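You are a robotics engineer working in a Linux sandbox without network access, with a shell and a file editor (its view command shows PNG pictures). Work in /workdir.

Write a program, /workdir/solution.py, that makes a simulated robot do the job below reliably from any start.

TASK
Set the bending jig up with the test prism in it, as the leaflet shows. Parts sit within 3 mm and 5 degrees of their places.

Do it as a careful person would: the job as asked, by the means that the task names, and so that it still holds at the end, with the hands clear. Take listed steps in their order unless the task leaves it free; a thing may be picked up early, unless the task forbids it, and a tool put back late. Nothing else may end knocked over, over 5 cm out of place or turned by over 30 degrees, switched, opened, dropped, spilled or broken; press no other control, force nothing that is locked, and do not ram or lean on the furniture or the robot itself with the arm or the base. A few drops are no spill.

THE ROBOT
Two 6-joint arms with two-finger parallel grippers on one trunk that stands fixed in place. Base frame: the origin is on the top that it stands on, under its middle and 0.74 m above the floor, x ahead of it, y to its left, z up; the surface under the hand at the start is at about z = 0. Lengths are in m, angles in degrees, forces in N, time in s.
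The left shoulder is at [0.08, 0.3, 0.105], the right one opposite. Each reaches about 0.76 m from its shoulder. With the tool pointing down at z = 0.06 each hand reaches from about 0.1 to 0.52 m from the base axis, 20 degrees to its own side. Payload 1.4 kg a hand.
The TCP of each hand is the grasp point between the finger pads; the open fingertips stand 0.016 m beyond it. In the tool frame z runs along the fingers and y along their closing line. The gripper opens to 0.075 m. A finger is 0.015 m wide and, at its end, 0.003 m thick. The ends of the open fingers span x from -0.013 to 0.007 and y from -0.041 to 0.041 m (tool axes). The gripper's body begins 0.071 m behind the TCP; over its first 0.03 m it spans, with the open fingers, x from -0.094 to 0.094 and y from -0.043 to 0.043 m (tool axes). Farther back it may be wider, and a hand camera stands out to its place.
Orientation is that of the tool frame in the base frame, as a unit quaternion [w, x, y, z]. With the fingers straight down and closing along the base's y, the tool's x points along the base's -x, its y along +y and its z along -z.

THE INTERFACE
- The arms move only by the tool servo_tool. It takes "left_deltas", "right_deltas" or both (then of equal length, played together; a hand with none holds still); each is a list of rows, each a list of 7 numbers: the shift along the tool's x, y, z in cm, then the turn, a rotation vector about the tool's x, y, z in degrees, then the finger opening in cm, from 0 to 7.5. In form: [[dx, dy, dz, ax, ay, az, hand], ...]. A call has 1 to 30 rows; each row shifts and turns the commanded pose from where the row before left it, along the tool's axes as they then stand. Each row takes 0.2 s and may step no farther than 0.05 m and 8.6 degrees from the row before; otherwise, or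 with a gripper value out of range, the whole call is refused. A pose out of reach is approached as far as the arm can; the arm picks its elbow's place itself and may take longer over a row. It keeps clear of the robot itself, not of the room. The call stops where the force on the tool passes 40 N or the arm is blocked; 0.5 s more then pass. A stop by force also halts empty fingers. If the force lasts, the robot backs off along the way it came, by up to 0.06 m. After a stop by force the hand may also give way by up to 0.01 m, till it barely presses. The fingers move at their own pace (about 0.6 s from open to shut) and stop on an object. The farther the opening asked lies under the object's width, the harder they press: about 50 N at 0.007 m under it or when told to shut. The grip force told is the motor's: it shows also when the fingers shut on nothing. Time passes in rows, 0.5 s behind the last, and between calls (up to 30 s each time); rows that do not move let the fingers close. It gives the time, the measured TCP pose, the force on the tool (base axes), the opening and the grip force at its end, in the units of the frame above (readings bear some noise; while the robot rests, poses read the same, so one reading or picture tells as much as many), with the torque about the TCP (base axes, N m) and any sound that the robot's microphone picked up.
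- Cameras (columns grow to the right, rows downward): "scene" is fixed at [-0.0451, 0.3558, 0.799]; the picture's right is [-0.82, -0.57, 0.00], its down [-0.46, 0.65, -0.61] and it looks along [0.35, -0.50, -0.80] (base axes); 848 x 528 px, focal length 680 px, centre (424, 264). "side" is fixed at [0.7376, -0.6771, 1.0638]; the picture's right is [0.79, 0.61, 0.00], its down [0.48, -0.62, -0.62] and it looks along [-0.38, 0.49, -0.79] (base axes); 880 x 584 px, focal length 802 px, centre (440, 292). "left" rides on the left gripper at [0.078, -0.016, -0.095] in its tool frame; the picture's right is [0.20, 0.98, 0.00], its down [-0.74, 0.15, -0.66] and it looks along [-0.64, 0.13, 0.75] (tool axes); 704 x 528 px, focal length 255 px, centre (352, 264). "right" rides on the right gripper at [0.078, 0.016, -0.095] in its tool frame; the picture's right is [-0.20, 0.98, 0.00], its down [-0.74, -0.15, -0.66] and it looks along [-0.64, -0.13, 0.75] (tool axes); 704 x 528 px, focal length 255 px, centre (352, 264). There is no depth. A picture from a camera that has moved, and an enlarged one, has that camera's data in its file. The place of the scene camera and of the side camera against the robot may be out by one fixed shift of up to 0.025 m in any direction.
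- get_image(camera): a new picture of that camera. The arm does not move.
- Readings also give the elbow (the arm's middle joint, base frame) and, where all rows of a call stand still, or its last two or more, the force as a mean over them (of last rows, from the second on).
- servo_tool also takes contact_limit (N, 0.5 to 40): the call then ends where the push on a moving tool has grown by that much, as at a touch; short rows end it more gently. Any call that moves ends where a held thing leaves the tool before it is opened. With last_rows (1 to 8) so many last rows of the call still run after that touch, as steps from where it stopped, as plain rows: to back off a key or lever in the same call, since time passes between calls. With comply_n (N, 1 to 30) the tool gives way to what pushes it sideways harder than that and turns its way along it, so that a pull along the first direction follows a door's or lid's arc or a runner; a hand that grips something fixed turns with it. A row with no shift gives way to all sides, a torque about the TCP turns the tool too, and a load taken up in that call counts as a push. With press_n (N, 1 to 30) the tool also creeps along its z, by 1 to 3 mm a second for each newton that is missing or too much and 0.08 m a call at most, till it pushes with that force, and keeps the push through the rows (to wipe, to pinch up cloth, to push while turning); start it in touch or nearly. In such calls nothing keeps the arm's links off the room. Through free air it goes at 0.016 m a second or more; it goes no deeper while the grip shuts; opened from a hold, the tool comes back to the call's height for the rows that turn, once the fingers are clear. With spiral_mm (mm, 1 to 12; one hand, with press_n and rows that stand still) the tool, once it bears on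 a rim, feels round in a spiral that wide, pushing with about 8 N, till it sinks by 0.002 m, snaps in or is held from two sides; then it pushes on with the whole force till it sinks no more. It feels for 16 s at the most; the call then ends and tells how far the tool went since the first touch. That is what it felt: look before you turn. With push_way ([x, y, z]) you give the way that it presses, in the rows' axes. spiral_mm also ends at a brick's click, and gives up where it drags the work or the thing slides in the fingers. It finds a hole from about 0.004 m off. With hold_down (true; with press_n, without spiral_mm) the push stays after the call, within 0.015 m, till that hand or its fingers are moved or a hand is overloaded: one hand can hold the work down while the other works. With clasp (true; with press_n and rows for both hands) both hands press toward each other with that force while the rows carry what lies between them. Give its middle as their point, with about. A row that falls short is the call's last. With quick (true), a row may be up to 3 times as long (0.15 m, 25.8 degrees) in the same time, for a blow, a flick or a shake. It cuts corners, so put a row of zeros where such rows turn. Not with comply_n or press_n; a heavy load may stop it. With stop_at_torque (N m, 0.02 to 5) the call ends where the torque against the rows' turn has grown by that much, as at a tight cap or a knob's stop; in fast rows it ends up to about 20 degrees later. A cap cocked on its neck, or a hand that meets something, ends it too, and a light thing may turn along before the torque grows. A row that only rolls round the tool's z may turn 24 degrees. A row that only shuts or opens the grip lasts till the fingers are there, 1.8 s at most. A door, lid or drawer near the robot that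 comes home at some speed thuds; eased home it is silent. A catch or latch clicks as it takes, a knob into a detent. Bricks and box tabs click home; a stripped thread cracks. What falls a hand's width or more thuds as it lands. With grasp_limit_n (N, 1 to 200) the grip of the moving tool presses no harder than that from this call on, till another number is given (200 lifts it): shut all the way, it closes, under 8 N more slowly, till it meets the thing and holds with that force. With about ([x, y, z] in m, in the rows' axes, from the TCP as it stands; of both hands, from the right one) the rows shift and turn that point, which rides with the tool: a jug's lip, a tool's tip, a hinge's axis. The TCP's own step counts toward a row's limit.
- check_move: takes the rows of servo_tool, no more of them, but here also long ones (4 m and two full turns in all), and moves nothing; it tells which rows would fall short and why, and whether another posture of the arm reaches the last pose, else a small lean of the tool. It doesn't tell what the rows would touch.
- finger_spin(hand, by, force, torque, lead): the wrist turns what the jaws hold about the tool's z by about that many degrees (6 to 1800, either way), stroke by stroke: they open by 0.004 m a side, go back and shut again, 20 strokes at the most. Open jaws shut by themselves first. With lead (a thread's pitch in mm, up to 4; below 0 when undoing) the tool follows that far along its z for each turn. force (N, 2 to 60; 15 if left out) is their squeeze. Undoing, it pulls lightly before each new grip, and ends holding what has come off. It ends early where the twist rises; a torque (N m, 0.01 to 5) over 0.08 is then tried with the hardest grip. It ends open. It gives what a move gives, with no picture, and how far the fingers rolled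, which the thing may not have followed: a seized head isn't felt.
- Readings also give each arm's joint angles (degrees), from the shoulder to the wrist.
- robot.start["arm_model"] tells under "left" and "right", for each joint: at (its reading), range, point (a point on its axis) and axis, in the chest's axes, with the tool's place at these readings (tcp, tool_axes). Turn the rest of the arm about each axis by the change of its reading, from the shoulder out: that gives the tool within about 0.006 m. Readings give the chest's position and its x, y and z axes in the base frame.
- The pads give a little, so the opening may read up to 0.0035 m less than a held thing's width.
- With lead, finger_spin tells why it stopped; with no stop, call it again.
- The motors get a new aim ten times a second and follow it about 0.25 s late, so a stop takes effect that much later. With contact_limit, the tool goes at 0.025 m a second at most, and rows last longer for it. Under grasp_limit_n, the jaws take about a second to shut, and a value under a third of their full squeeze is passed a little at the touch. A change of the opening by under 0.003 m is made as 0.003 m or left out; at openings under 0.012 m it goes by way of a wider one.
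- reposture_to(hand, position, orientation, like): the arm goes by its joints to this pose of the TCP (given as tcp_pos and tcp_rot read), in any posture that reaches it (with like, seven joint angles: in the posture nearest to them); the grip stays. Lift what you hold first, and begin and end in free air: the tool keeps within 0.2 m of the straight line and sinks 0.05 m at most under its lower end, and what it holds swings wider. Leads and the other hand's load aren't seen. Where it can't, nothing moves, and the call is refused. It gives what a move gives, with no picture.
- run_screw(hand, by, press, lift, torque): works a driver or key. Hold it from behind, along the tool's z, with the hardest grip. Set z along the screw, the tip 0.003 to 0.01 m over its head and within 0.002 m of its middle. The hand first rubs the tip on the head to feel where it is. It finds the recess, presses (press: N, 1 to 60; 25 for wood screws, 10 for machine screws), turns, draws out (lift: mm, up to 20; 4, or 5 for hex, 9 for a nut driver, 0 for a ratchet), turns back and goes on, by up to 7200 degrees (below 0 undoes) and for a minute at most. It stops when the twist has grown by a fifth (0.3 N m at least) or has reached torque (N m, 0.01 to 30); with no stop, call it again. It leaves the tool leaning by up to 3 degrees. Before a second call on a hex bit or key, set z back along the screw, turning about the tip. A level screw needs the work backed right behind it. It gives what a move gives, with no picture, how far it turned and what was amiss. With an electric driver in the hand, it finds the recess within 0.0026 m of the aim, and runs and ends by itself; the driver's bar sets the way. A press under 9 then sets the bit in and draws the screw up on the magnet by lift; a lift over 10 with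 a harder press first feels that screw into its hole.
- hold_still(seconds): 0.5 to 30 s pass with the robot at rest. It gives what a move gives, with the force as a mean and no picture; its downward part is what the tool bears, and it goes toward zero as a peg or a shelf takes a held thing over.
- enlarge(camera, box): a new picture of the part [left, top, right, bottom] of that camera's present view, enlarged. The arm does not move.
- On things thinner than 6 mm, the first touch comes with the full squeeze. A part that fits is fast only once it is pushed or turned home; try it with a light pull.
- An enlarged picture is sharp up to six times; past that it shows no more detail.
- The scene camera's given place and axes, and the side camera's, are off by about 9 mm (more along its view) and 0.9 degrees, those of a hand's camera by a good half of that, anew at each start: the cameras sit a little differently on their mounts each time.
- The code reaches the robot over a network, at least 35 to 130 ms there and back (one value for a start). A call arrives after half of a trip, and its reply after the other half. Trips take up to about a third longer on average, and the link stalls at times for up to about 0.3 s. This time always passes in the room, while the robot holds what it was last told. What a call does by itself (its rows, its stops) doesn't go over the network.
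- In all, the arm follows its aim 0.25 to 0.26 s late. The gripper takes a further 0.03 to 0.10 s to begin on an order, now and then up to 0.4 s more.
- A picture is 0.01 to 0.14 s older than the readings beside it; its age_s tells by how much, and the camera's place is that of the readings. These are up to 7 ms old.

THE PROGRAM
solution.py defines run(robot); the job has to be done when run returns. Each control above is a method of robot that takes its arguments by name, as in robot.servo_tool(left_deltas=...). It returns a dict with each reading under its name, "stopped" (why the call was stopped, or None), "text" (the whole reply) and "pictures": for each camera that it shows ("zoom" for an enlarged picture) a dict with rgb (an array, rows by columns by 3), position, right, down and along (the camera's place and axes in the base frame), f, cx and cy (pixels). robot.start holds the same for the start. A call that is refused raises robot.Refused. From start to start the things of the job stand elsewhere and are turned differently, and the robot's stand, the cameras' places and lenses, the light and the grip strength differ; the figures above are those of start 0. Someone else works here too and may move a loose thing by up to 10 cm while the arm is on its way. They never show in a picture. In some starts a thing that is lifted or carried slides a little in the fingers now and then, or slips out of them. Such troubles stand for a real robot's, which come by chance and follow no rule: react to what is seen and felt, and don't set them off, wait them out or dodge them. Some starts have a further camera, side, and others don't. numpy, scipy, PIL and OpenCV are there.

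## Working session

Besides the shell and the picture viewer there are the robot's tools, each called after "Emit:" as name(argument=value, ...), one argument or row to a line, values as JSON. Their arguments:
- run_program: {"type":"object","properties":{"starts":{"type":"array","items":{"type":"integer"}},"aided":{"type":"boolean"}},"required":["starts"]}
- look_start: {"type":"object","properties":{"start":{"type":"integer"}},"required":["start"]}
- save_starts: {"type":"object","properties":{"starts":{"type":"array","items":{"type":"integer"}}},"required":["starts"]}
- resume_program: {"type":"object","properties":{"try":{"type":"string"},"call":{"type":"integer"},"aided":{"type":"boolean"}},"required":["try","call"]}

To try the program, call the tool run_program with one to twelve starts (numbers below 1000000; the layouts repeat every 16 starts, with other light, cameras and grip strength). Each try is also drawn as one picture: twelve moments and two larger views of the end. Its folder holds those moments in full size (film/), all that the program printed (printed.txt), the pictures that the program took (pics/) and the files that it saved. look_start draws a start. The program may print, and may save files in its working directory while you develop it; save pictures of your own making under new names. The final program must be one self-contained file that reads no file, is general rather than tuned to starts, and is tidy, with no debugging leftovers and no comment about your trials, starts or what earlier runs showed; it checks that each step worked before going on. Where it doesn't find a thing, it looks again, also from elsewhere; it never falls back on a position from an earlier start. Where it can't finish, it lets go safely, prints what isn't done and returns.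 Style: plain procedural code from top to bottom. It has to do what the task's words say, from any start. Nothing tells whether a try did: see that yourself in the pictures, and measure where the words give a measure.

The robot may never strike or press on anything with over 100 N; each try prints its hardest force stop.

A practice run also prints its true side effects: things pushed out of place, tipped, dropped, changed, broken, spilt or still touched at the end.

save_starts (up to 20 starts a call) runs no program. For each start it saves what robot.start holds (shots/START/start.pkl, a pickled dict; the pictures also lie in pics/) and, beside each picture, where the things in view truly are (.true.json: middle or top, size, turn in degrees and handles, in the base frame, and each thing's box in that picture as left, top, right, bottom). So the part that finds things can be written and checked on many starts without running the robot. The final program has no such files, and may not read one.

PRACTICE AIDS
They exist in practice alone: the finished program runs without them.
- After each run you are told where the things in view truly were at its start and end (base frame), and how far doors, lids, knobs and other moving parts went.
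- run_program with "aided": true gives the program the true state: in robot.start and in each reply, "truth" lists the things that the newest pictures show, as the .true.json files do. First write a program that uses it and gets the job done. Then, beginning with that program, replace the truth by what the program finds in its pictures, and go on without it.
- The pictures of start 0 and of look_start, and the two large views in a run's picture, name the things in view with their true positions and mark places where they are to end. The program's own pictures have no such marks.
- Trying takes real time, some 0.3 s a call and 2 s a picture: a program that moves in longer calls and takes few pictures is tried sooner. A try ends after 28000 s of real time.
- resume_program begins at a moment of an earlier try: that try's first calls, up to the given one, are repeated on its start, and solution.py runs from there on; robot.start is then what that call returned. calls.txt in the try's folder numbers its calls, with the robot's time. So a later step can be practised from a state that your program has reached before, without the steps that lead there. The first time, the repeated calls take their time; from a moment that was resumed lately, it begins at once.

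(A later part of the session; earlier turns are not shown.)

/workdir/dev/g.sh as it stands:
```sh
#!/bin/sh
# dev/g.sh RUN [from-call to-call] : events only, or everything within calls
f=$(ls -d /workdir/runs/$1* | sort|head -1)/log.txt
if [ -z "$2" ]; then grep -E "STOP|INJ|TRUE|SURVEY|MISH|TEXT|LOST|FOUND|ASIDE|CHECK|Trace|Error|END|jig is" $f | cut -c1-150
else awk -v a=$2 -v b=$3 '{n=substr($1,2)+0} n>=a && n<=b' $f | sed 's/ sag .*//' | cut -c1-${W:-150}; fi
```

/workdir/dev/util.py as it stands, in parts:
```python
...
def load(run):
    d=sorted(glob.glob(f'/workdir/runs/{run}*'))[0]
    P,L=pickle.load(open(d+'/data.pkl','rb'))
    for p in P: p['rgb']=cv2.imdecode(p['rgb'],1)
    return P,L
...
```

View /tmp/a.png

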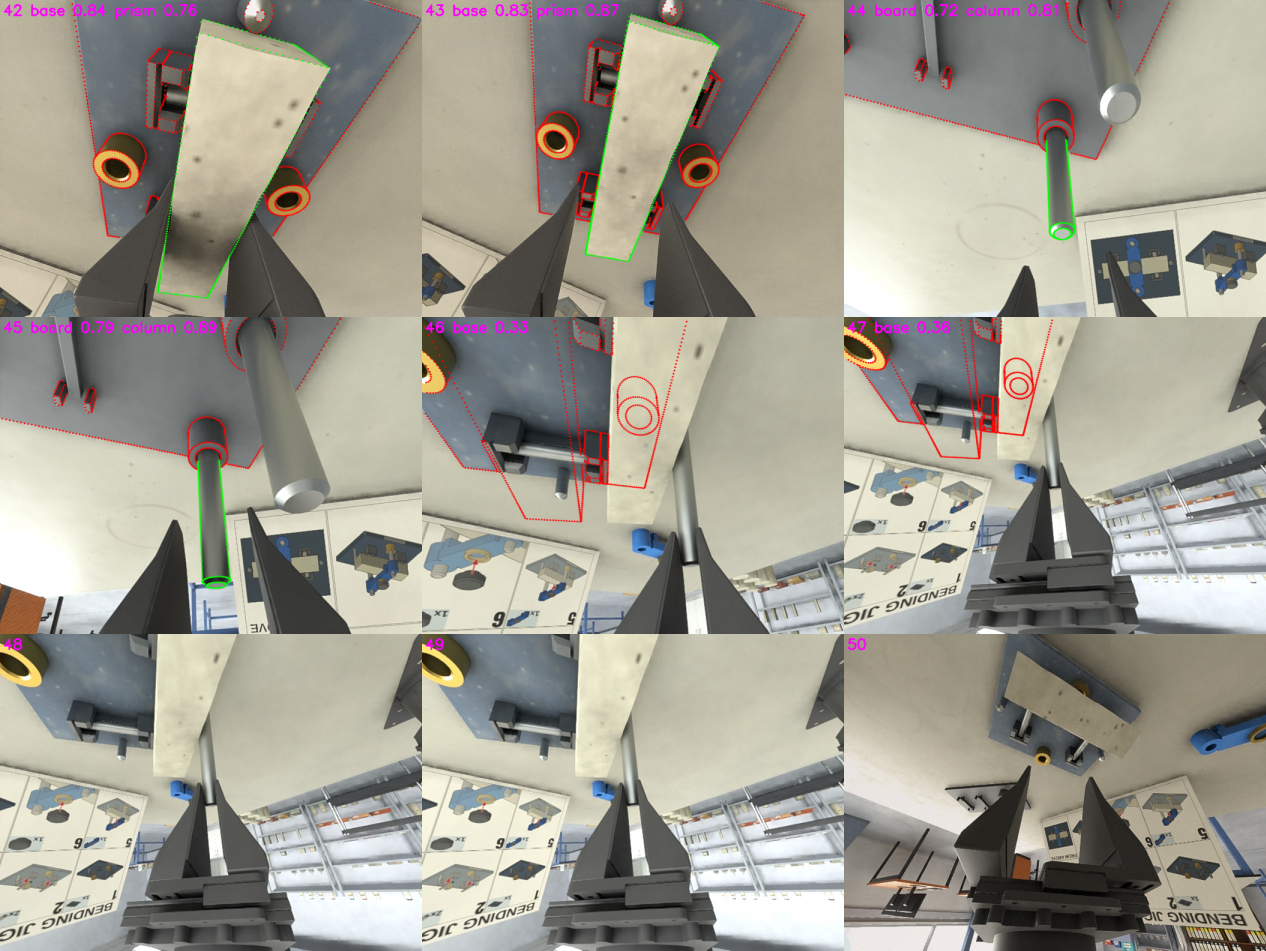

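```bash
cd /workdir; for s in 2 4 5; do echo == $s; dev/g.sh 014_start$s | grep -v "injected\|SURVEY\|LOST\|CHECK" | cut -c1-140; done
```

```text
== 2
[39 106s] INJECT roller 1 [ 487. -318.   61.]
[42 109s] TRUE [([480, -318, 21], -90.0, 30), ([488, -374, 21], -92.0, 0)]
[44 110s] FOUND roller 1 board [ 486. -321.   21.] z [-1.    0.   -0.01] # 17
[76 174s] INJECT roller 2 [ 493. -372.   60.]
[79 176s] TRUE [([392, -2, 35], -21.0, 30), ([488, -374, 21], -93.0, 90)]
[81 178s] FOUND roller 2 board [ 494. -378.   20.] z [-1.    0.05 -0.02] # 26
[117 256s] INJECT prism [331. 304.  45.]
[120 258s] TRUE [([326, 304, 20], 0.0, 0)]
[123 265s] MISHAP the prism has slid in the fingers
[126 270s] MISHAP the prism has slid in the fingers
[127 272s] ASIDE prism [215. -90.  20.]
[164 348s] INJECT column 1 [ 534. -241.  111.]
[167 351s] TRUE [([458, -238, 63], -92.0, 0), ([527, -241, 63], -133.0, 0)]
[192 440s] FOUND column 1 board [ 536. -246.   60.] z [-0.02  0.01  1.  ] # 56
[220 497s] INJECT column 2 [ 464. -242.  107.]
[223 500s] TRUE [([458, -238, 63], -89.0, 0), ([366, 70, 73], -102.0, 0)]
[255 601s] FOUND column 2 board [ 437. -257.   19.] z [-0.04 -1.    0.02] # 80
[258 623s] MISHAP the column 2 is not where it should be
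[259 623s] FOUND column 2 board [ 464. -240.   63.] z [ 0.   -0.01  1.  ] # 82
[293 702s] INJECT crosshead [397. 208.  62.]
[296 705s] TRUE [([402, 211, 19], 104.0, 0)]
[299 707s] FOUND crosshead table [407. 209.   0.] z [0. 0. 1.] # 92
[322 758s] TEXT left hand out of reach, approached as far as the arm can: row 1 (row 1: the arm can't take that pose from this posture; shor
[325 767s] TEXT left hand out of reach, approached as far as the arm can: row 25 (row 25: joint 4 at its end (1 is at the shoulder); short b
[326 771s] MISHAP the left arm did not get to its place
[335 788s] INJECT pad [526. 272.  41.]
[338 792s] TRUE [([455, 301, 11], 113.0, 180)]
[341 793s] FOUND pad table [460. 299.  22.] z [ 0. -0. -1.] # 102
[341 793s] MISHAP no hand can take the pad where it seems to lie
[343 793s] FOUND pad table [460. 299.  22.] z [-0. -0. -1.] # 104
[343 793s] MISHAP no hand can take the pad where it seems to lie
[352 812s] FOUND pad table [464. 300.   0.] z [0. 0. 1.] # 110
[387 892s] END real 741 cpu 164
== 4
[40 120s] INJECT roller 1 [ 338. -302.   65.]
[43 123s] TRUE [([346, -301, 21], -80.0, 88), ([354, -354, 21], -80.0, 0)]
[45 124s] FOUND roller 1 board [ 335. -306.   24.] z [-0.99 -0.16  0.03] # 18
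[107 272s] INJECT roller 2 [ 354. -363.   68.]
[110 274s] TRUE [([492, 155, 35], -92.0, 90), ([358, -353, 21], -80.0, 60)]
[112 276s] FOUND roller 2 board [ 354. -360.   22.] z [-0.98 -0.18  0.01] # 34
[152 364s] INJECT prism [324. 117.  48.]
[155 367s] TRUE [([335, 124, 20], -102.0, 0)]
[158 381s] MISHAP the prism has slid in the fingers
[159 384s] ASIDE prism [350. 135.  20.]
[198 475s] INJECT column 1 [ 360. -225.   94.]
[201 478s] TRUE [([297, -227, 63], -80.0, 0), ([366, -215, 63], -132.0, 1)]
[203 484s] MISHAP the column 1 has slid in the fingers
[206 492s] MISHAP the column 1 has slid in the fingers
[252 583s] MISHAP the board was not seen where it had been
[264 620s] INJECT column 2 [415. -73. 104.]
[267 623s] TRUE [([421, -66, 87], -79.0, 0), ([548, 103, 73], -98.0, 0)]
[269 628s] MISHAP the column 2 has slid in the fingers
[298 684s] INJECT crosshead [300. -47.  55.]
[301 687s] TRUE [([310, -44, 19], 142.0, 0)]
[304 688s] FOUND crosshead table [302. -50.   0.] z [0. 0. 1.] # 82
[337 767s] INJECT pad [298. 278.  45.]
[340 769s] TRUE [([254, 314, 11], 58.0, 180)]
[346 782s] FOUND pad table [243. 308.  22.] z [-0. -0. -1.] # 94
[346 782s] MISHAP no hand can take the pad where it seems to lie
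[348 782s] FOUND pad table [244. 308.  22.] z [ 0. -0. -1.] # 96
[348 782s] MISHAP no hand can take the pad where it seems to lie
[349 782s] FOUND pad board [ 448. -111.   24.] z [ 0.09 -0.46  0.88] # 97
[354 828s] MISHAP the pad is not where it should be
[363 861s] FOUND pad table [249. 305.   0.] z [0. 0. 1.] # 103
[384 913s] END real 780 cpu 169
== 5
[45 124s] INJECT roller 1 [ 294. -409.   59.]
[48 127s] TRUE [([300, -407, 27], -76.0, 0), ([304, -456, 21], -76.0, 0)]
[50 129s] FOUND roller 1 board [ 292. -405.   27.] z [-0.95 -0.3  -0.07] # 23
[52 137s] MISHAP the roller 1 is not where it should be
[53 137s] FOUND roller 1 board [ 295. -409.   25.] z [-0.97 -0.24 -0.02] # 25
[81 198s] INJECT roller 2 [ 303. -459.   58.]
[84 201s] TRUE [([295, -72, 35], -2.0, 0), ([309, -455, 21], -76.0, 30)]
[86 203s] FOUND roller 2 board [ 305. -457.   18.] z [-0.97 -0.25 -0.04] # 34
[120 269s] INJECT prism [140. 105.  50.]
[123 272s] TRUE [([144, 108, 20], 119.0, 0)]
[125 274s] FOUND prism table [137. 105.  20.] z [0. 0. 1.] # 44
[152 331s] INJECT column 1 [ 299. -314.  111.]
[155 334s] TRUE [([237, -333, 63], -76.0, 0), ([304, -312, 87], -79.0, 1)]
[157 341s] MISHAP the column 1 has slid in the fingers
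[180 387s] INJECT column 2 [ 238. -335.  108.]
[183 390s] TRUE [([240, -331, 87], -75.0, 2), ([247, -13, 73], -15.0, 0)]
[185 396s] MISHAP the column 2 has slid in the fingers
[202 436s] MISHAP the crosshead is not where it should be
[204 436s] FOUND crosshead table [444. 161.   0.] z [0. 0. 1.] # 67
[211 456s] STOPPED stopped in row 10 (left hand): the held thing left the tool; the commanded pose is now the measured one
[211 456s] MISHAP the left arm was stopped: stopped in row 10 (left hand): the held thing left the tool; the commanded pose is now the measu
[214 458s] FOUND crosshead table [438. 163.   0.] z [0. 0. 1.] # 71
[222 477s] INJECT crosshead [434. 165.  63.]
[225 480s] TRUE [([447, 162, 19], -115.0, 0)]
[228 482s] FOUND crosshead table [443. 162.   0.] z [0. 0. 1.] # 75
[266 566s] INJECT pad [428. 258.  33.]
[269 569s] TRUE [([376, 252, 11], 122.0, 180)]
[272 571s] FOUND pad table [371. 251.  22.] z [-0. -0. -1.] # 86
[272 571s] MISHAP no hand can take the pad where it seems to lie
[274 571s] FOUND pad table [371. 251.  22.] z [-0. -0. -1.] # 88
[274 571s] MISHAP no hand can take the pad where it seems to lie
[288 590s] FOUND pad table [373. 244.   0.] z [0. 0. 1.] # 99
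[311 657s] END real 590 cpu 116
```

```bash
cd /workdir; dev/g.sh 014_start2 299 334 | grep -v "  fit\|cand" | cut -c1-200; grep -h "TEXT" runs/014_start2/log.txt | cut -c1-260; dev/g.sh 014_start5 50 53 | cut -c1-130; dev/g.sh 014_start4 205 253 | grep -v "  fit\|cand\|shift\|swing" | cut -c1-130
```

```text
[299 707s] FOUND crosshead table [407. 209.   0.] z [0. 0. 1.] # 92
[299 707s] PLAN crosshead ('left', 2.13, [-20, 6, 125, 21, -19, -30], [-35, 23, 82, 67, 34, 72], [11.0, 0.0, 26.0], 56)
[300 714s]   swing l z=74 err [ 9.6 -1.4 12.6] 2.8 F [-0. -1.  4.] w=55.6
[302 716s]   swing l z=64 err [2.1 0.2 2. ] 0.9 F [ 0. -1.  2.] w=55.6
[303 718s]   swing l z=64 err [ 0.5 -0.3  0.5] 0.2 F [-0. -1.  2.] w=55.6
[304 720s]   shift l z=29 err [ 0.1 -0.3  1.3] 0.3 F [-0. -2.  2.] w=55.6
[306 721s]   shift l z=28 err [-0.4 -0.1  1. ] 0.2 F [-0. -2.  2.] w=55.6
[307 722s]   fingers left 0 31.6 59.8
[308 726s]   shift l z=88 err [ -9.3   2.  -12.2] 2.7 F [-5.  2. -8.] w=31.6
[308 726s] PLAN crosshead ('left', 1.39, [-35, 23, 82, 68, 34, 72], [12.0, 0.0, 27.0], 0)
[310 737s]   swing l z=169 err [ 2.7  3.2 -0. ] 1.3 F [-6.  4. -6.] w=31.6
[311 737s]   SEAT crosshead [ 1.4  3.2 60.7] [ 1.2 -0.8  0. ]
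[312 741s]   swing l z=162 err [0.9 0.3 1. ] 0.5 F [ 0. -0.  0.] w=31.6
[313 743s]   swing l z=162 err [ 1.1 -0.2  0.1] 0.3 F [ 0. -0. -0.] w=31.6
[314 746s]   swing l z=162 err [ 0.4 -0.2 -0.7] 0.2 F [-1.  0. -2.] w=31.6
[315 746s]   SEAT crosshead [ 0.8  0.4 52. ] [ 0.2 -0.  -0. ]
[316 749s]   shift l z=152 err [ 0.4 -0.8 -3. ] 0.3 F [ 5. -3. -1.] w=31.6
[317 751s]   shift l z=141 err [-0.4 -0.1 -4. ] 0.4 F [ 6. -4. -0.] w=31.6
[318 752s]   shift l z=126 err [-0.2 -0.3 -1.1] 0.2 F [ 5. -2. -1.] w=31.6
[319 754s]   shift l z=116 err [-0.5 -0.1 -1.2] 0.2 F [ 4. -2. -1.] w=31.6
[320 755s]   shift l z=108 err [-0.2 -0.4  0.3] 0.3 F [10. -6.  2.] w=31.6
[321 755s]   SEAT crosshead [ 0.7  1.3 -0. ] [0.2 0.  0. ]
[322 758s] TEXT left hand out of reach, approached as far as the arm can: row 1 (row 1: the arm can't take that pose from this posture; short by 0.0 m
[322 758s]   fingers left 43 42.7 0.0
[323 760s]   shift l z=144 err [ 5.  -5.8  9.7] 0.3 F [-7.  5. -5.] w=42.7
[324 760s] CHECK crosshead [0.5 1.7 0. ] 0.3
[324 760s] PLAN pad ('left', 0.5, [-2, 40, 74, 49, 0, 0], [-43, 21, 78, 64, 3, 6], [4.0, 0.0, 23.0], 58)
[325 767s] TEXT left hand out of reach, approached as far as the arm can: row 25 (row 25: joint 4 at its end (1 is at the shoulder); short by 0.014 m 
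[326 771s] MISHAP the left arm did not get to its place
[326 771s] PLAN pad ('left', 0.5, [-2, 40, 74, 48, 0, 0], [-43, 21, 78, 64, 3, 6], [4.0, 0.0, 23.0], 58)
[327 776s]   swing l z=59 err [-1.   0.4 -5.9] 0.7 F [-6. -1.  0.] w=57.6
[329 778s]   swing l z=49 err [-0.7  1.4 -4.5] 0.6 F [-9. -1. -1.] w=57.6
[330 781s]   swing l z=49 err [1.2 0.1 1.7] 0.4 F [-3. -0.  1.] w=57.6
[331 782s]   shift l z=22 err [0.7 0.4 1.2] 0.2 F [-2. -0.  3.] w=57.6
[333 784s]   fingers left 0 32.599999999999994 60.1
[334 786s]   shift l z=54 err [ -0.8   0.1 -10.2] 1.2 F [ 0.  1. -5.] w=32.6
[322 758s] TEXT left hand out of reach, approached as far as the arm can: row 1 (row 1: the arm can't take that pose from this posture; short by 0.0 m and 3.0 degrees)
[325 767s] TEXT left hand out of reach, approached as far as the arm can: row 25 (row 25: joint 4 at its end (1 is at the shoulder); short by 0.014 m and 5.0 degrees)
[50 129s]   fit #23 right f255 board s=0.74 sh=0.83 chi=0 [-0.3 -0.2 -0.3] [-0.1  0.1  0.2]
[50 129s]   fit #23 right f255 board s=0.74 sh=0.83 chi=0 [-0.2 -0.2 -0.3] [-0.1  0.1  0.2]
[50 129s]   cand #23 right roller 1 [(0.24, [300, -411, 13]), (0.23, [321, -347, 13]), (0.12, [274, -484, 13])]
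[50 129s]   cand #23 right roller 1 [(0.44, [296, -407, 24]), (0.2, [308, -469, 24]), (0.14, [272, -478, 24])]
[50 129s]   fit #23 right f255 roller s=0.46 sh=0.93 chi=1 [ 2.4  2.7 -1.7] [ 2.2  3.5 -0.1]
[50 129s]   fit #23 right f255 roller s=0.54 sh=0.71 chi=1 [-0.4  2.9 -1.4] [ 5.9  0.3 -0. ]
[50 129s]   fit #23 right f255 roller s=0.52 sh=0.52 chi=0 [ 0.2 -0.2  0.7] [-0.6 -0.3 -0. ]
[50 129s]   fit #23 right f255 roller s=0.53 sh=0.87 chi=1 [-1.   0.2  1.4] [ 3.8 -2.9  0. ]
[50 129s] FOUND roller 1 board [ 292. -405.   27.] z [-0.95 -0.3  -0.07] # 23
[50 129s] PLAN roller 1 ('right', 0.1, [-19, 5, 119, 54, -2, -38], [49, 22, 96, 62, 0, -41], [-1.0, 0.0, 12.0], 24)
[51 137s]   swing r z=74 err [ 0.2 -0.1  0.1] 0.2 F [-0. -1.  1.] w=25.0
[52 137s]   fit #24 right f408 board s=0.82 sh=0.74 chi=1 [-0.3 -0.1 -0.2] [-0.2 -0.1  0.2]
[52 137s]   fit #24 right f408 board s=0.82 sh=0.74 chi=0 [-0.2 -0.1 -0.1] [-0.3 -0.1  0.2]
[52 137s]   fit #24 right f408 roller s=0.42 sh=0.98 chi=1 [-0.5 -0.3  1.4] [-0.5 -0.4  0. ]
[52 137s] LOST roller 1 [ 292. -405.   27.]
[52 137s] MISHAP the roller 1 is not where it should be
[53 137s]   fit #25 right f255 board s=0.76 sh=0.89 chi=2 [-0.3 -0.4  0.3] [-0.1  0.   0. ]
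[53 137s]   fit #25 right f255 board s=0.76 sh=0.89 chi=0 [-0.4 -0.4  0.3] [-0.1 -0.   0. ]
[53 137s]   cand #25 right roller 1 [(0.16, [321, -473, 13]), (0.14, [303, -411, 13]), (0.13, [274, -484, 13])]
[53 137s]   cand #25 right roller 1 [(0.64, [294, -409, 24]), (0.22, [280, -411, 24]), (0.12, [271, -479, 24])]
[53 137s]   fit #25 right f255 roller s=0.44 sh=1.00 chi=1 [-0.6  3.4  0.5] [ 3.9 -1.4  0. ]
[53 137s]   fit #25 right f255 roller s=0.66 sh=0.98 chi=0 [-0.1 -0.3 -0.3] [ 0.8 -0.3  0. ]
[53 137s]   fit #25 right f255 roller s=0.46 sh=1.00 chi=0 [-0.4  2.3 -0.1] [-3.1  0.4  0. ]
[53 137s] FOUND roller 1 board [ 295. -409.   25.] z [-0.97 -0.24 -0.02] # 25
[53 137s] PLAN roller 1 ('right', 0.09, [-19, 8, 116, 56, 0, -35], [49, 22, 96, 63, 0, -41], [-1.0, 0.0, 12.0], 24)
[206 492s]   SEAT column 1 [-0.6  5.8 25.1] [ 4.6 -1.2 -0. ]
[206 492s] MISHAP the column 1 has slid in the fingers
[207 495s] PLAN column 1 None
[207 495s] PLAN column 1 None
[207 495s] PLAN column 1 ('left', 0.23, [-28, 20, 77, 58, 1, 2], [19.0, 0.0, 60.0], 0)
[209 499s]   SEAT column 1 [-1.5  1.  20.6] [ 0.4  0.4 -0.1]
[211 503s]   SEAT column 1 [-1.   0.6 27. ] [0.2 0.  0. ]
[214 509s]   SEAT column 1 [-0.1 -0.4 26.5] [ 0.  -0.1 -0.1]
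[218 515s]   SEAT column 1 [-0.1 -0.4  0.3] [-0.5  0.2 -0.1]
[219 517s]   fingers left 26 25.6 0.1
[221 519s] CHECK column 1 [ 0.  -0.4  0.1] 0.1
[221 519s] PLAN column 1 ('left', 1.13, [-28, 9, 101, 34, 2, 2], [-23, 34, 66, 45, 0, -2], [11.0, 0.0, 30.0], 40)
[223 523s] CHECK column 1 [-0.  -0.3  0. ] 0.1
[226 528s] CHECK column 1 [ 0.3 -0.4 -0.1] 0.4
[228 530s]   fingers left 0 13.0 57.1
[229 533s] PLAN column 1 ('left', 0.56, [-23, 34, 66, 44, 0, -2], [10.0, 0.0, 30.0], 0)
[231 537s]   SEAT column 1 [ 0.  -3.4 37.9] [-0.7 -0.2 -0. ]
[237 550s]   SEAT column 1 [ 0.7 -0.7 28. ] [-0.   0.2 -0.1]
[241 556s]   SEAT column 1 [0.9 0.9 0.5] [ 0.1  0.2 -0. ]
[242 559s]   fingers left 26 25.9 0.0
[244 561s] CHECK column 1 [ 0.3  0.5 -0. ] 0.5
[244 561s] PLAN column 2 ('right', 2.0, [16, -35, 138, 37, -1, 0], [48, 35, 66, 39, 1, 2], [22.0, 0.0, 40.0], 40)
[252 583s] MISHAP the board was not seen where it had been
[252 583s] PLAN column 2 ('left', 1.13, [-45, 33, 70, 41, 1, 0], [-28, 9, 101, 34, 2, 2], [11.0, 0.0, 30.0], 40)
```

```bash
cd /workdir; grep -nE "^ *(32[1-7])\b" runs/014_start2/calls.txt | cut -c1-400; dev/g.sh 014_start2 321 327 >/dev/null; awk '{n=substr($1,2)+0} n>=316 && n<=327' runs/014_start2/log.txt | grep sag | cut -c1-170; grep -l "TEXT.*out of reach" runs/*/log.txt; python3 - <<'E'
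import pickle
s=pickle.load(open('/workdir/shots/2/start.pkl','rb'))
for j in s['arm_model']['left']['joints'] if 'joints' in s['arm_model']['left'] else s['arm_model']['left'].items(): print(j if not isinstance(j,dict) else (j['at'],j['range']))
E
```

```text
321:321 754.9 s enlarge
322:322 758.5 s servo_tool
323:323 760.5 s servo_tool
324:324 760.5 s enlarge
325:325 766.8 s servo_tool
326:326 770.6 s servo_tool
327:327 776.2 s servo_tool
[316 749s]   shift l z=152 err [ 0.4 -0.8 -3. ] 0.3 F [ 5. -3. -1.] w=31.6 sag [-0.2 -1.2  0.2 -1.3  1.1 -0.4]
[317 751s]   shift l z=141 err [-0.4 -0.1 -4. ] 0.4 F [ 6. -4. -0.] w=31.6 sag [-0.2 -1.2  0.2 -1.3  1.1 -0.4]
[318 752s]   shift l z=126 err [-0.2 -0.3 -1.1] 0.2 F [ 5. -2. -1.] w=31.6 sag [-0.2 -1.2  0.2 -1.3  1.1 -0.4]
[319 754s]   shift l z=116 err [-0.5 -0.1 -1.2] 0.2 F [ 4. -2. -1.] w=31.6 sag [-0.2 -1.2  0.2 -1.3  1.1 -0.4]
[320 755s]   shift l z=108 err [-0.2 -0.4  0.3] 0.3 F [10. -6.  2.] w=31.6 sag [-0.2 -1.2  0.2 -1.3  1.1 -0.4]
[323 760s]   shift l z=144 err [ 5.  -5.8  9.7] 0.3 F [-7.  5. -5.] w=42.7 sag [-0.2 -1.2  0.2 -1.3  1.1 -0.4]
[327 776s]   swing l z=59 err [-1.   0.4 -5.9] 0.7 F [-6. -1.  0.] w=57.6 sag [-0.1 -0.4 -0.4  0.3 -0.1 -0.4]
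runs/012_start34/log.txt
runs/014_start2/log.txt
('at', [0.5, 25.02, 0.0, 75.95, 80.34, 89.48, 0.69])
('range', [[-148.0, 173.0], [-88.0, 118.0], [0.0, 0.0], [2.0, 175.0], [-88.0, 88.0], [2.0, 178.0], [-118.0, 118.0]])
('point', [[0.06, 0.3, -0.0409], [0.08, 0.2998, 0.0], [0.08, 0.2998, 0.0], [0.1917, 0.2988, 0.2393], [0.4436, 0.2966, 0.2515], [0.4814, 0.2963, 0.1766], [0.4411, 0.2963, 0.1422]])
('axis', [[0.0, 0.0, -1.0], [0.0087, 1.0, 0.0], [0.0, 0.0, 0.0], [0.0087, 1.0, 0.0], [0.0087, 1.0, 0.0], [0.9997, -0.0087, -0.0229], [0.023, 0.0089, 0.9997]])
('slides', [False, False, False, False, False, False, False])
('tcp', [0.3941, 0.295, 0.0123])
('tool_axes', [[-0.9997, -0.0032, 0.023], [-0.0034, 1.0, -0.0088], [-0.023, -0.0089, -0.9997]])
```

```bash
cd /workdir; grep -B6 -A6 "TEXT.*out of reach" runs/012_start34/log.txt | grep -v "  fit" | cut -c1-250; grep -rl "out of reach" runs/*/printed.txt | head
```

```text
[183 389s]   shift l z=126 err [-0.1 -0.3 -3.4] 0.3 F [ 4. -3. -2.] w=31.7 sag [-0.1 -0.5 -0.8 -0.6  1.3 -0. ]
[184 390s]   shift l z=113 err [-0.2  0.1 -3.5] 0.2 F [ 6. -4. -1.] w=31.7 sag [-0.1 -0.5 -0.8 -0.6  1.3 -0. ]
[185 391s]   shift l z=107 err [-0.  -0.  -1.5] 0.1 F [ 8. -3.  1.] w=31.7 sag [-0.1 -0.5 -0.8 -0.6  1.3 -0. ]
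[186 391s]   SEAT crosshead [0.3 2.  0.2] [0.1 0.4 0.2]
[187 394s] TEXT left hand out of reach, approached as far as the arm can: row 1 (row 1: the arm can't take that pose from this posture; short by 0.0 m and 3.0 degrees)
[187 394s]   fingers left 43 42.8 0.0
[188 396s]   shift l z=146 err [ 5.4 -5.   7.7] 0.3 F [-6.  3. -4.] w=42.8 sag [-0.1 -0.5 -0.8 -0.6  1.3 -0. ]
[188 396s] MISHAP the left arm did not get to its place
[188 396s] PLAN pad ('left', 0.5, [-2, 41, 73, 49, 1, 3], [-44, 21, 78, 64, -1, -4], [4.0, 0.0, 23.0])
[190 406s]   swing l z=59 err [-3.4  0.1 -1.1] 1.2 F [-4. -0.  1.] w=57.7 sag [ 0.2 -0.1  0.1 -0.7  0.6 -0.1]
```

```bash
cd /workdir; cat > solution.py <<'E'
def run(robot):
    def show(tag, r):
        print(tag, r["left_tcp_pos"], r["left_tcp_rot"], r["left_joint angles"], r["stopped"])
        print("   ", [l[:400] for l in r["text"].splitlines() if "reach" in l or "command" in l])
    show("start", robot.start)
    print(robot.check_move(left_deltas=[[0,0,0,0,0,0,0]])["text"][:600])
    show("zero", robot.servo_tool(left_deltas=[[0,0,0,0,0,0,0]]*3))
    show("open", robot.servo_tool(left_deltas=[[0,0,0,0,0,0,4.3]]*3))
    show("zero", robot.servo_tool(left_deltas=[[0,0,0,0,0,0,4.3]]*3))
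    show("up", robot.servo_tool(left_deltas=[[0,0,-0.5,0,0,0,4.3]]*8))
    show("up", robot.servo_tool(left_deltas=[[0,0,-0.5,0,0,0,4.3]]*8))
    r = robot.servo_tool(left_deltas=[[0,0,0,0,5,0,4.3]]*12+[[0,0,0,0,-5,0,4.3]]*12); show("limit", r); print(r["text"][:900])
    r = robot.servo_tool(left_deltas=[[0,0,0,0,-5,0,4.3]]*15+[[0,0,0,0,5,0,4.3]]*15); show("limit", r); print(r["text"][:900])
    r = robot.servo_tool(left_deltas=[[0,0,0,0,0,5,4.3]]*15+[[0,0,0,0,0,-5,4.3]]*15); show("limit", r); print(r["text"][:900])
E
```

```text
(no output)
```

Emit:
resume_program(
  try="014_start2",
  call=321,
)

```text
start 2: the program ran to its end; ended at 769 s after 9 calls; force stops 0; side effects: none; picture: runs/015_start2/film.png
truly, at the start (base frame, m): bending jig base middle [0.345, 0.016, 0.026], turned -21.0 degrees; support roller middle [0.49, -0.319, 0.021], turned -92.0 degrees; guide column middle [0.458, -0.238, 0.063], turned -92.0 degrees; support roller middle [0.488, -0.374, 0.021], turned -92.0 degrees; guide column middle [0.528, -0.241, 0.063], turned -92.0 degrees; test prism middle [0.342, 0.309, 0.02], turned 0.0 degrees; crosshead middle [0.4, 0.207, 0.019], turned 101.0 degrees; pressure pad middle [0.531, 0.28, 0.011], turned 21.0 degrees; jig parts board middle [0.491, -0.299, 0.016], turned -92.0 degrees; leaflet middle [0.7, -0.005, 0.133], turned -89.0 degrees
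truly, at the end (base frame, m): bending jig base middle [0.345, 0.016, 0.026], turned -21.0 degrees; support roller middle [0.392, -0.002, 0.035], turned -21.0 degrees; guide column middle [0.325, -0.038, 0.073], turned -48.0 degrees; support roller middle [0.298, 0.034, 0.035], turned -19.0 degrees; guide column middle [0.366, 0.071, 0.073], turned -102.0 degrees; test prism middle [0.345, 0.016, 0.06], turned -21.0 degrees; crosshead middle [0.346, 0.017, 0.099], turned -21.0 degrees; pressure pad middle [0.531, 0.28, 0.011], turned 21.0 degrees; leaflet middle [0.7, -0.005, 0.133], turned -89.0 degrees; jig parts board middle [0.491, -0.299, 0.016], turned -92.0 degrees

right_elbow: [0.061, -0.251, 0.3599]
left joints allow a turn about the tool's z of: [40.0, 0.0]
chest position: [0.0, 0.0001, 0.105]
chest axes: [[1.0, 0.0, 0.0], 
limit [0.3609, 0.0475, 0.1685] [0.383, 0.593, 0.446, -0.55] [15.8, 28.3, 0.0, 84.6, 89.1, 6.2, -110.0] None
    ['left hand out of reach, approached as far as the arm can: row 14 (row 14: joint 4 at its end (1 is at the shoulder); short by 0.001 m and 4.0 degrees)']
t: 767.4
left_tcp_pos: [0.3609, 0.0475, 0.1685]
left_tcp_rot: [0.383, 0.593, 0.446, -0.55]
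left_contact_force: [-4.0, -1.8, 1.8]
left_ft_torque: [0.12, -0.07, -0.03]
left_gripper_width: 0.0427
left_finger_force: 0.2
left_joint angles: [15.8, 28.3, 0.0, 84.6, 89.1, 6.2, -110.0]
left_elbow: [0.1999, 0.26, 0.3371]
left hand out of reach, approached as far as the arm can: row 14 (row 14: joint 4 at its end (1 is at the shoulder); short by 0.001 m and 4.0 degrees)
right_tcp_pos: [0.0585, -0.5407, 0.2437]
right_tcp_rot: [0.162, 0.687, 0.69, -0.159]
right_contact_force: [-0.3, -0.1, -0.4]
right_ft_torque: [0.05, -0.02, 0.04]
right_gripper_width: 0.0258
right_finger_force: 0.0
right_joint angles: [-90.6, -15.2, 0.0, 90.8, 78.0, 89.5, -0.8]
right_elbow: [0.061, -0.251, 0.3599]
left joints allow a turn about the tool's z of: [10.0, -240.0]
chest position: [0.0, 0.0001, 0.105]
chest axes: [[1.0, 0.
limit [0.3641, 0.0448, 0.1621] [0.507, 0.674, 0.309, -0.44] [16.0, 18.8, 0.0, 99.4, 64.9, 5.7, -117.4] None
    ['left hand out of reach, approached as far as the arm can: row 7 (row 7: joint 6 at its end (1 is at the shoulder); short by 0.003 m and 5.0 degrees)']
t: 769.4
left_tcp_pos: [0.3641, 0.0448, 0.1621]
left_tcp_rot: [0.507, 0.674, 0.309, -0.44]
left_contact_force: [8.1, 1.8, -1.0]
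left_ft_torque: [0.1, 0.01, 0.0]
left_gripper_width: 0.0427
left_finger_force: 0.0
left_joint angles: [16.0, 18.8, 0.0, 99.4, 64.9, 5.7, -117.4]
left_elbow: [0.161, 0.2709, 0.3551]
left hand out of reach, approached as far as the arm can: row 7 (row 7: joint 6 at its end (1 is at the shoulder); short by 0.003 m and 5.0 degrees)
right_tcp_pos: [0.0584, -0.5408, 0.2437]
right_tcp_rot: [0.162, 0.687, 0.69, -0.159]
right_contact_force: [0.0, 0.2, -0.7]
right_ft_torque: [0.11, -0.02, 0.07]
right_gripper_width: 0.0258
right_finger_force: 0.1
right_joint angles: [-90.7, -15.1, 0.0, 90.8, 78.0, 89.5, -0.8]
right_elbow: [0.061, -0.251, 0.3599]
left joints allow a turn about the tool's z of: [0.0, -250.0]
chest position: [0.0, 0.0001, 0.105]
chest axes: [[1.0, 0.0, 0.0],
```

```bash
cd /workdir; head -22 runs/015_start2/printed.txt | cut -c1-420; grep -c . runs/015_start2/printed.txt; grep -E "^(start|zero|open|up|limit) " runs/015_start2/printed.txt | cut -c1-200; grep -E "^(zero|limit) " -A0 runs/015_start2/calls.txt; tail -9 runs/015_start2/calls.txt
```

```text
start [0.3501, 0.0286, 0.106] [0.146, 0.777, 0.555, -0.259] [34.6, 24.0, 0.0, 81.0, 68.5, 55.9, -72.3] None
    []
every row is in reach
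zero [0.3501, 0.0286, 0.1059] [0.146, 0.777, 0.555, -0.26] [34.6, 24.0, 0.0, 81.0, 68.5, 55.9, -72.3] None
    []
open [0.3497, 0.0284, 0.1053] [0.145, 0.777, 0.555, -0.259] [34.7, 24.0, 0.0, 81.0, 68.6, 56.0, -72.3] None
    ["left hand out of reach, approached as far as the arm can: row 1 (row 1: the arm can't take that pose from this posture; short by 0.0 m and 3.0 degrees)"]
zero [0.3498, 0.0284, 0.1053] [0.145, 0.777, 0.555, -0.259] [34.7, 24.0, 0.0, 81.0, 68.6, 56.0, -72.3] None
    []
up [0.3604, 0.0429, 0.1511] [0.147, 0.777, 0.556, -0.255] [32.2, 25.1, 0.0, 68.9, 80.7, 56.0, -75.1] None
    []
up [0.3673, 0.0559, 0.1697] [0.147, 0.778, 0.556, -0.253] [30.1, 26.6, 0.0, 62.4, 87.2, 56.1, -77.5] None
    ['left hand out of reach, approached as far as the arm can: row 6 (row 6: joint 4 at its end (1 is at the shoulder); short by 0.006 m and 0.0 degrees)']
limit [0.3661, 0.0568, 0.1675] [0.13, 0.786, 0.56, -0.225] [31.7, 26.5, 0.0, 62.2, 87.2, 60.2, -76.2] None
    ['left hand out of reach, approached as far as the arm can: row 2 (row 2: joint 4 at its end (1 is at the shoulder); short by 0.002 m and 5.0 degrees)']
t: 764.0
left_tcp_pos: [0.3661, 0.0568, 0.1675]
left_tcp_rot: [0.13, 0.786, 0.56, -0.225]
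left_contact_force: [-5.1, 3.7, -3.2]
left_ft_torque: [-0.1, 0.02, -0.05]
left_gripper_width: 0.0427
left_finger_force: 0.1
82
start [0.3501, 0.0286, 0.106] [0.146, 0.777, 0.555, -0.259] [34.6, 24.0, 0.0, 81.0, 68.5, 55.9, -72.3] None
zero [0.3501, 0.0286, 0.1059] [0.146, 0.777, 0.555, -0.26] [34.6, 24.0, 0.0, 81.0, 68.5, 55.9, -72.3] None
open [0.3497, 0.0284, 0.1053] [0.145, 0.777, 0.555, -0.259] [34.7, 24.0, 0.0, 81.0, 68.6, 56.0, -72.3] None
zero [0.3498, 0.0284, 0.1053] [0.145, 0.777, 0.555, -0.259] [34.7, 24.0, 0.0, 81.0, 68.6, 56.0, -72.3] None
up [0.3604, 0.0429, 0.1511] [0.147, 0.777, 0.556, -0.255] [32.2, 25.1, 0.0, 68.9, 80.7, 56.0, -75.1] None
up [0.3673, 0.0559, 0.1697] [0.147, 0.778, 0.556, -0.253] [30.1, 26.6, 0.0, 62.4, 87.2, 56.1, -77.5] None
limit [0.3661, 0.0568, 0.1675] [0.13, 0.786, 0.56, -0.225] [31.7, 26.5, 0.0, 62.2, 87.2, 60.2, -76.2] None
limit [0.3609, 0.0475, 0.1685] [0.383, 0.593, 0.446, -0.55] [15.8, 28.3, 0.0, 84.6, 89.1, 6.2, -110.0] None
limit [0.3641, 0.0448, 0.1621] [0.507, 0.674, 0.309, -0.44] [16.0, 18.8, 0.0, 99.4, 64.9, 5.7, -117.4] None
322 755.0 s check_move
323 756.1 s servo_tool
324 758.0 s servo_tool
325 759.1 s servo_tool
326 761.2 s servo_tool
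327 763.0 s servo_tool
328 764.0 s servo_tool
329 767.4 s servo_tool
330 769.4 s servo_tool
```

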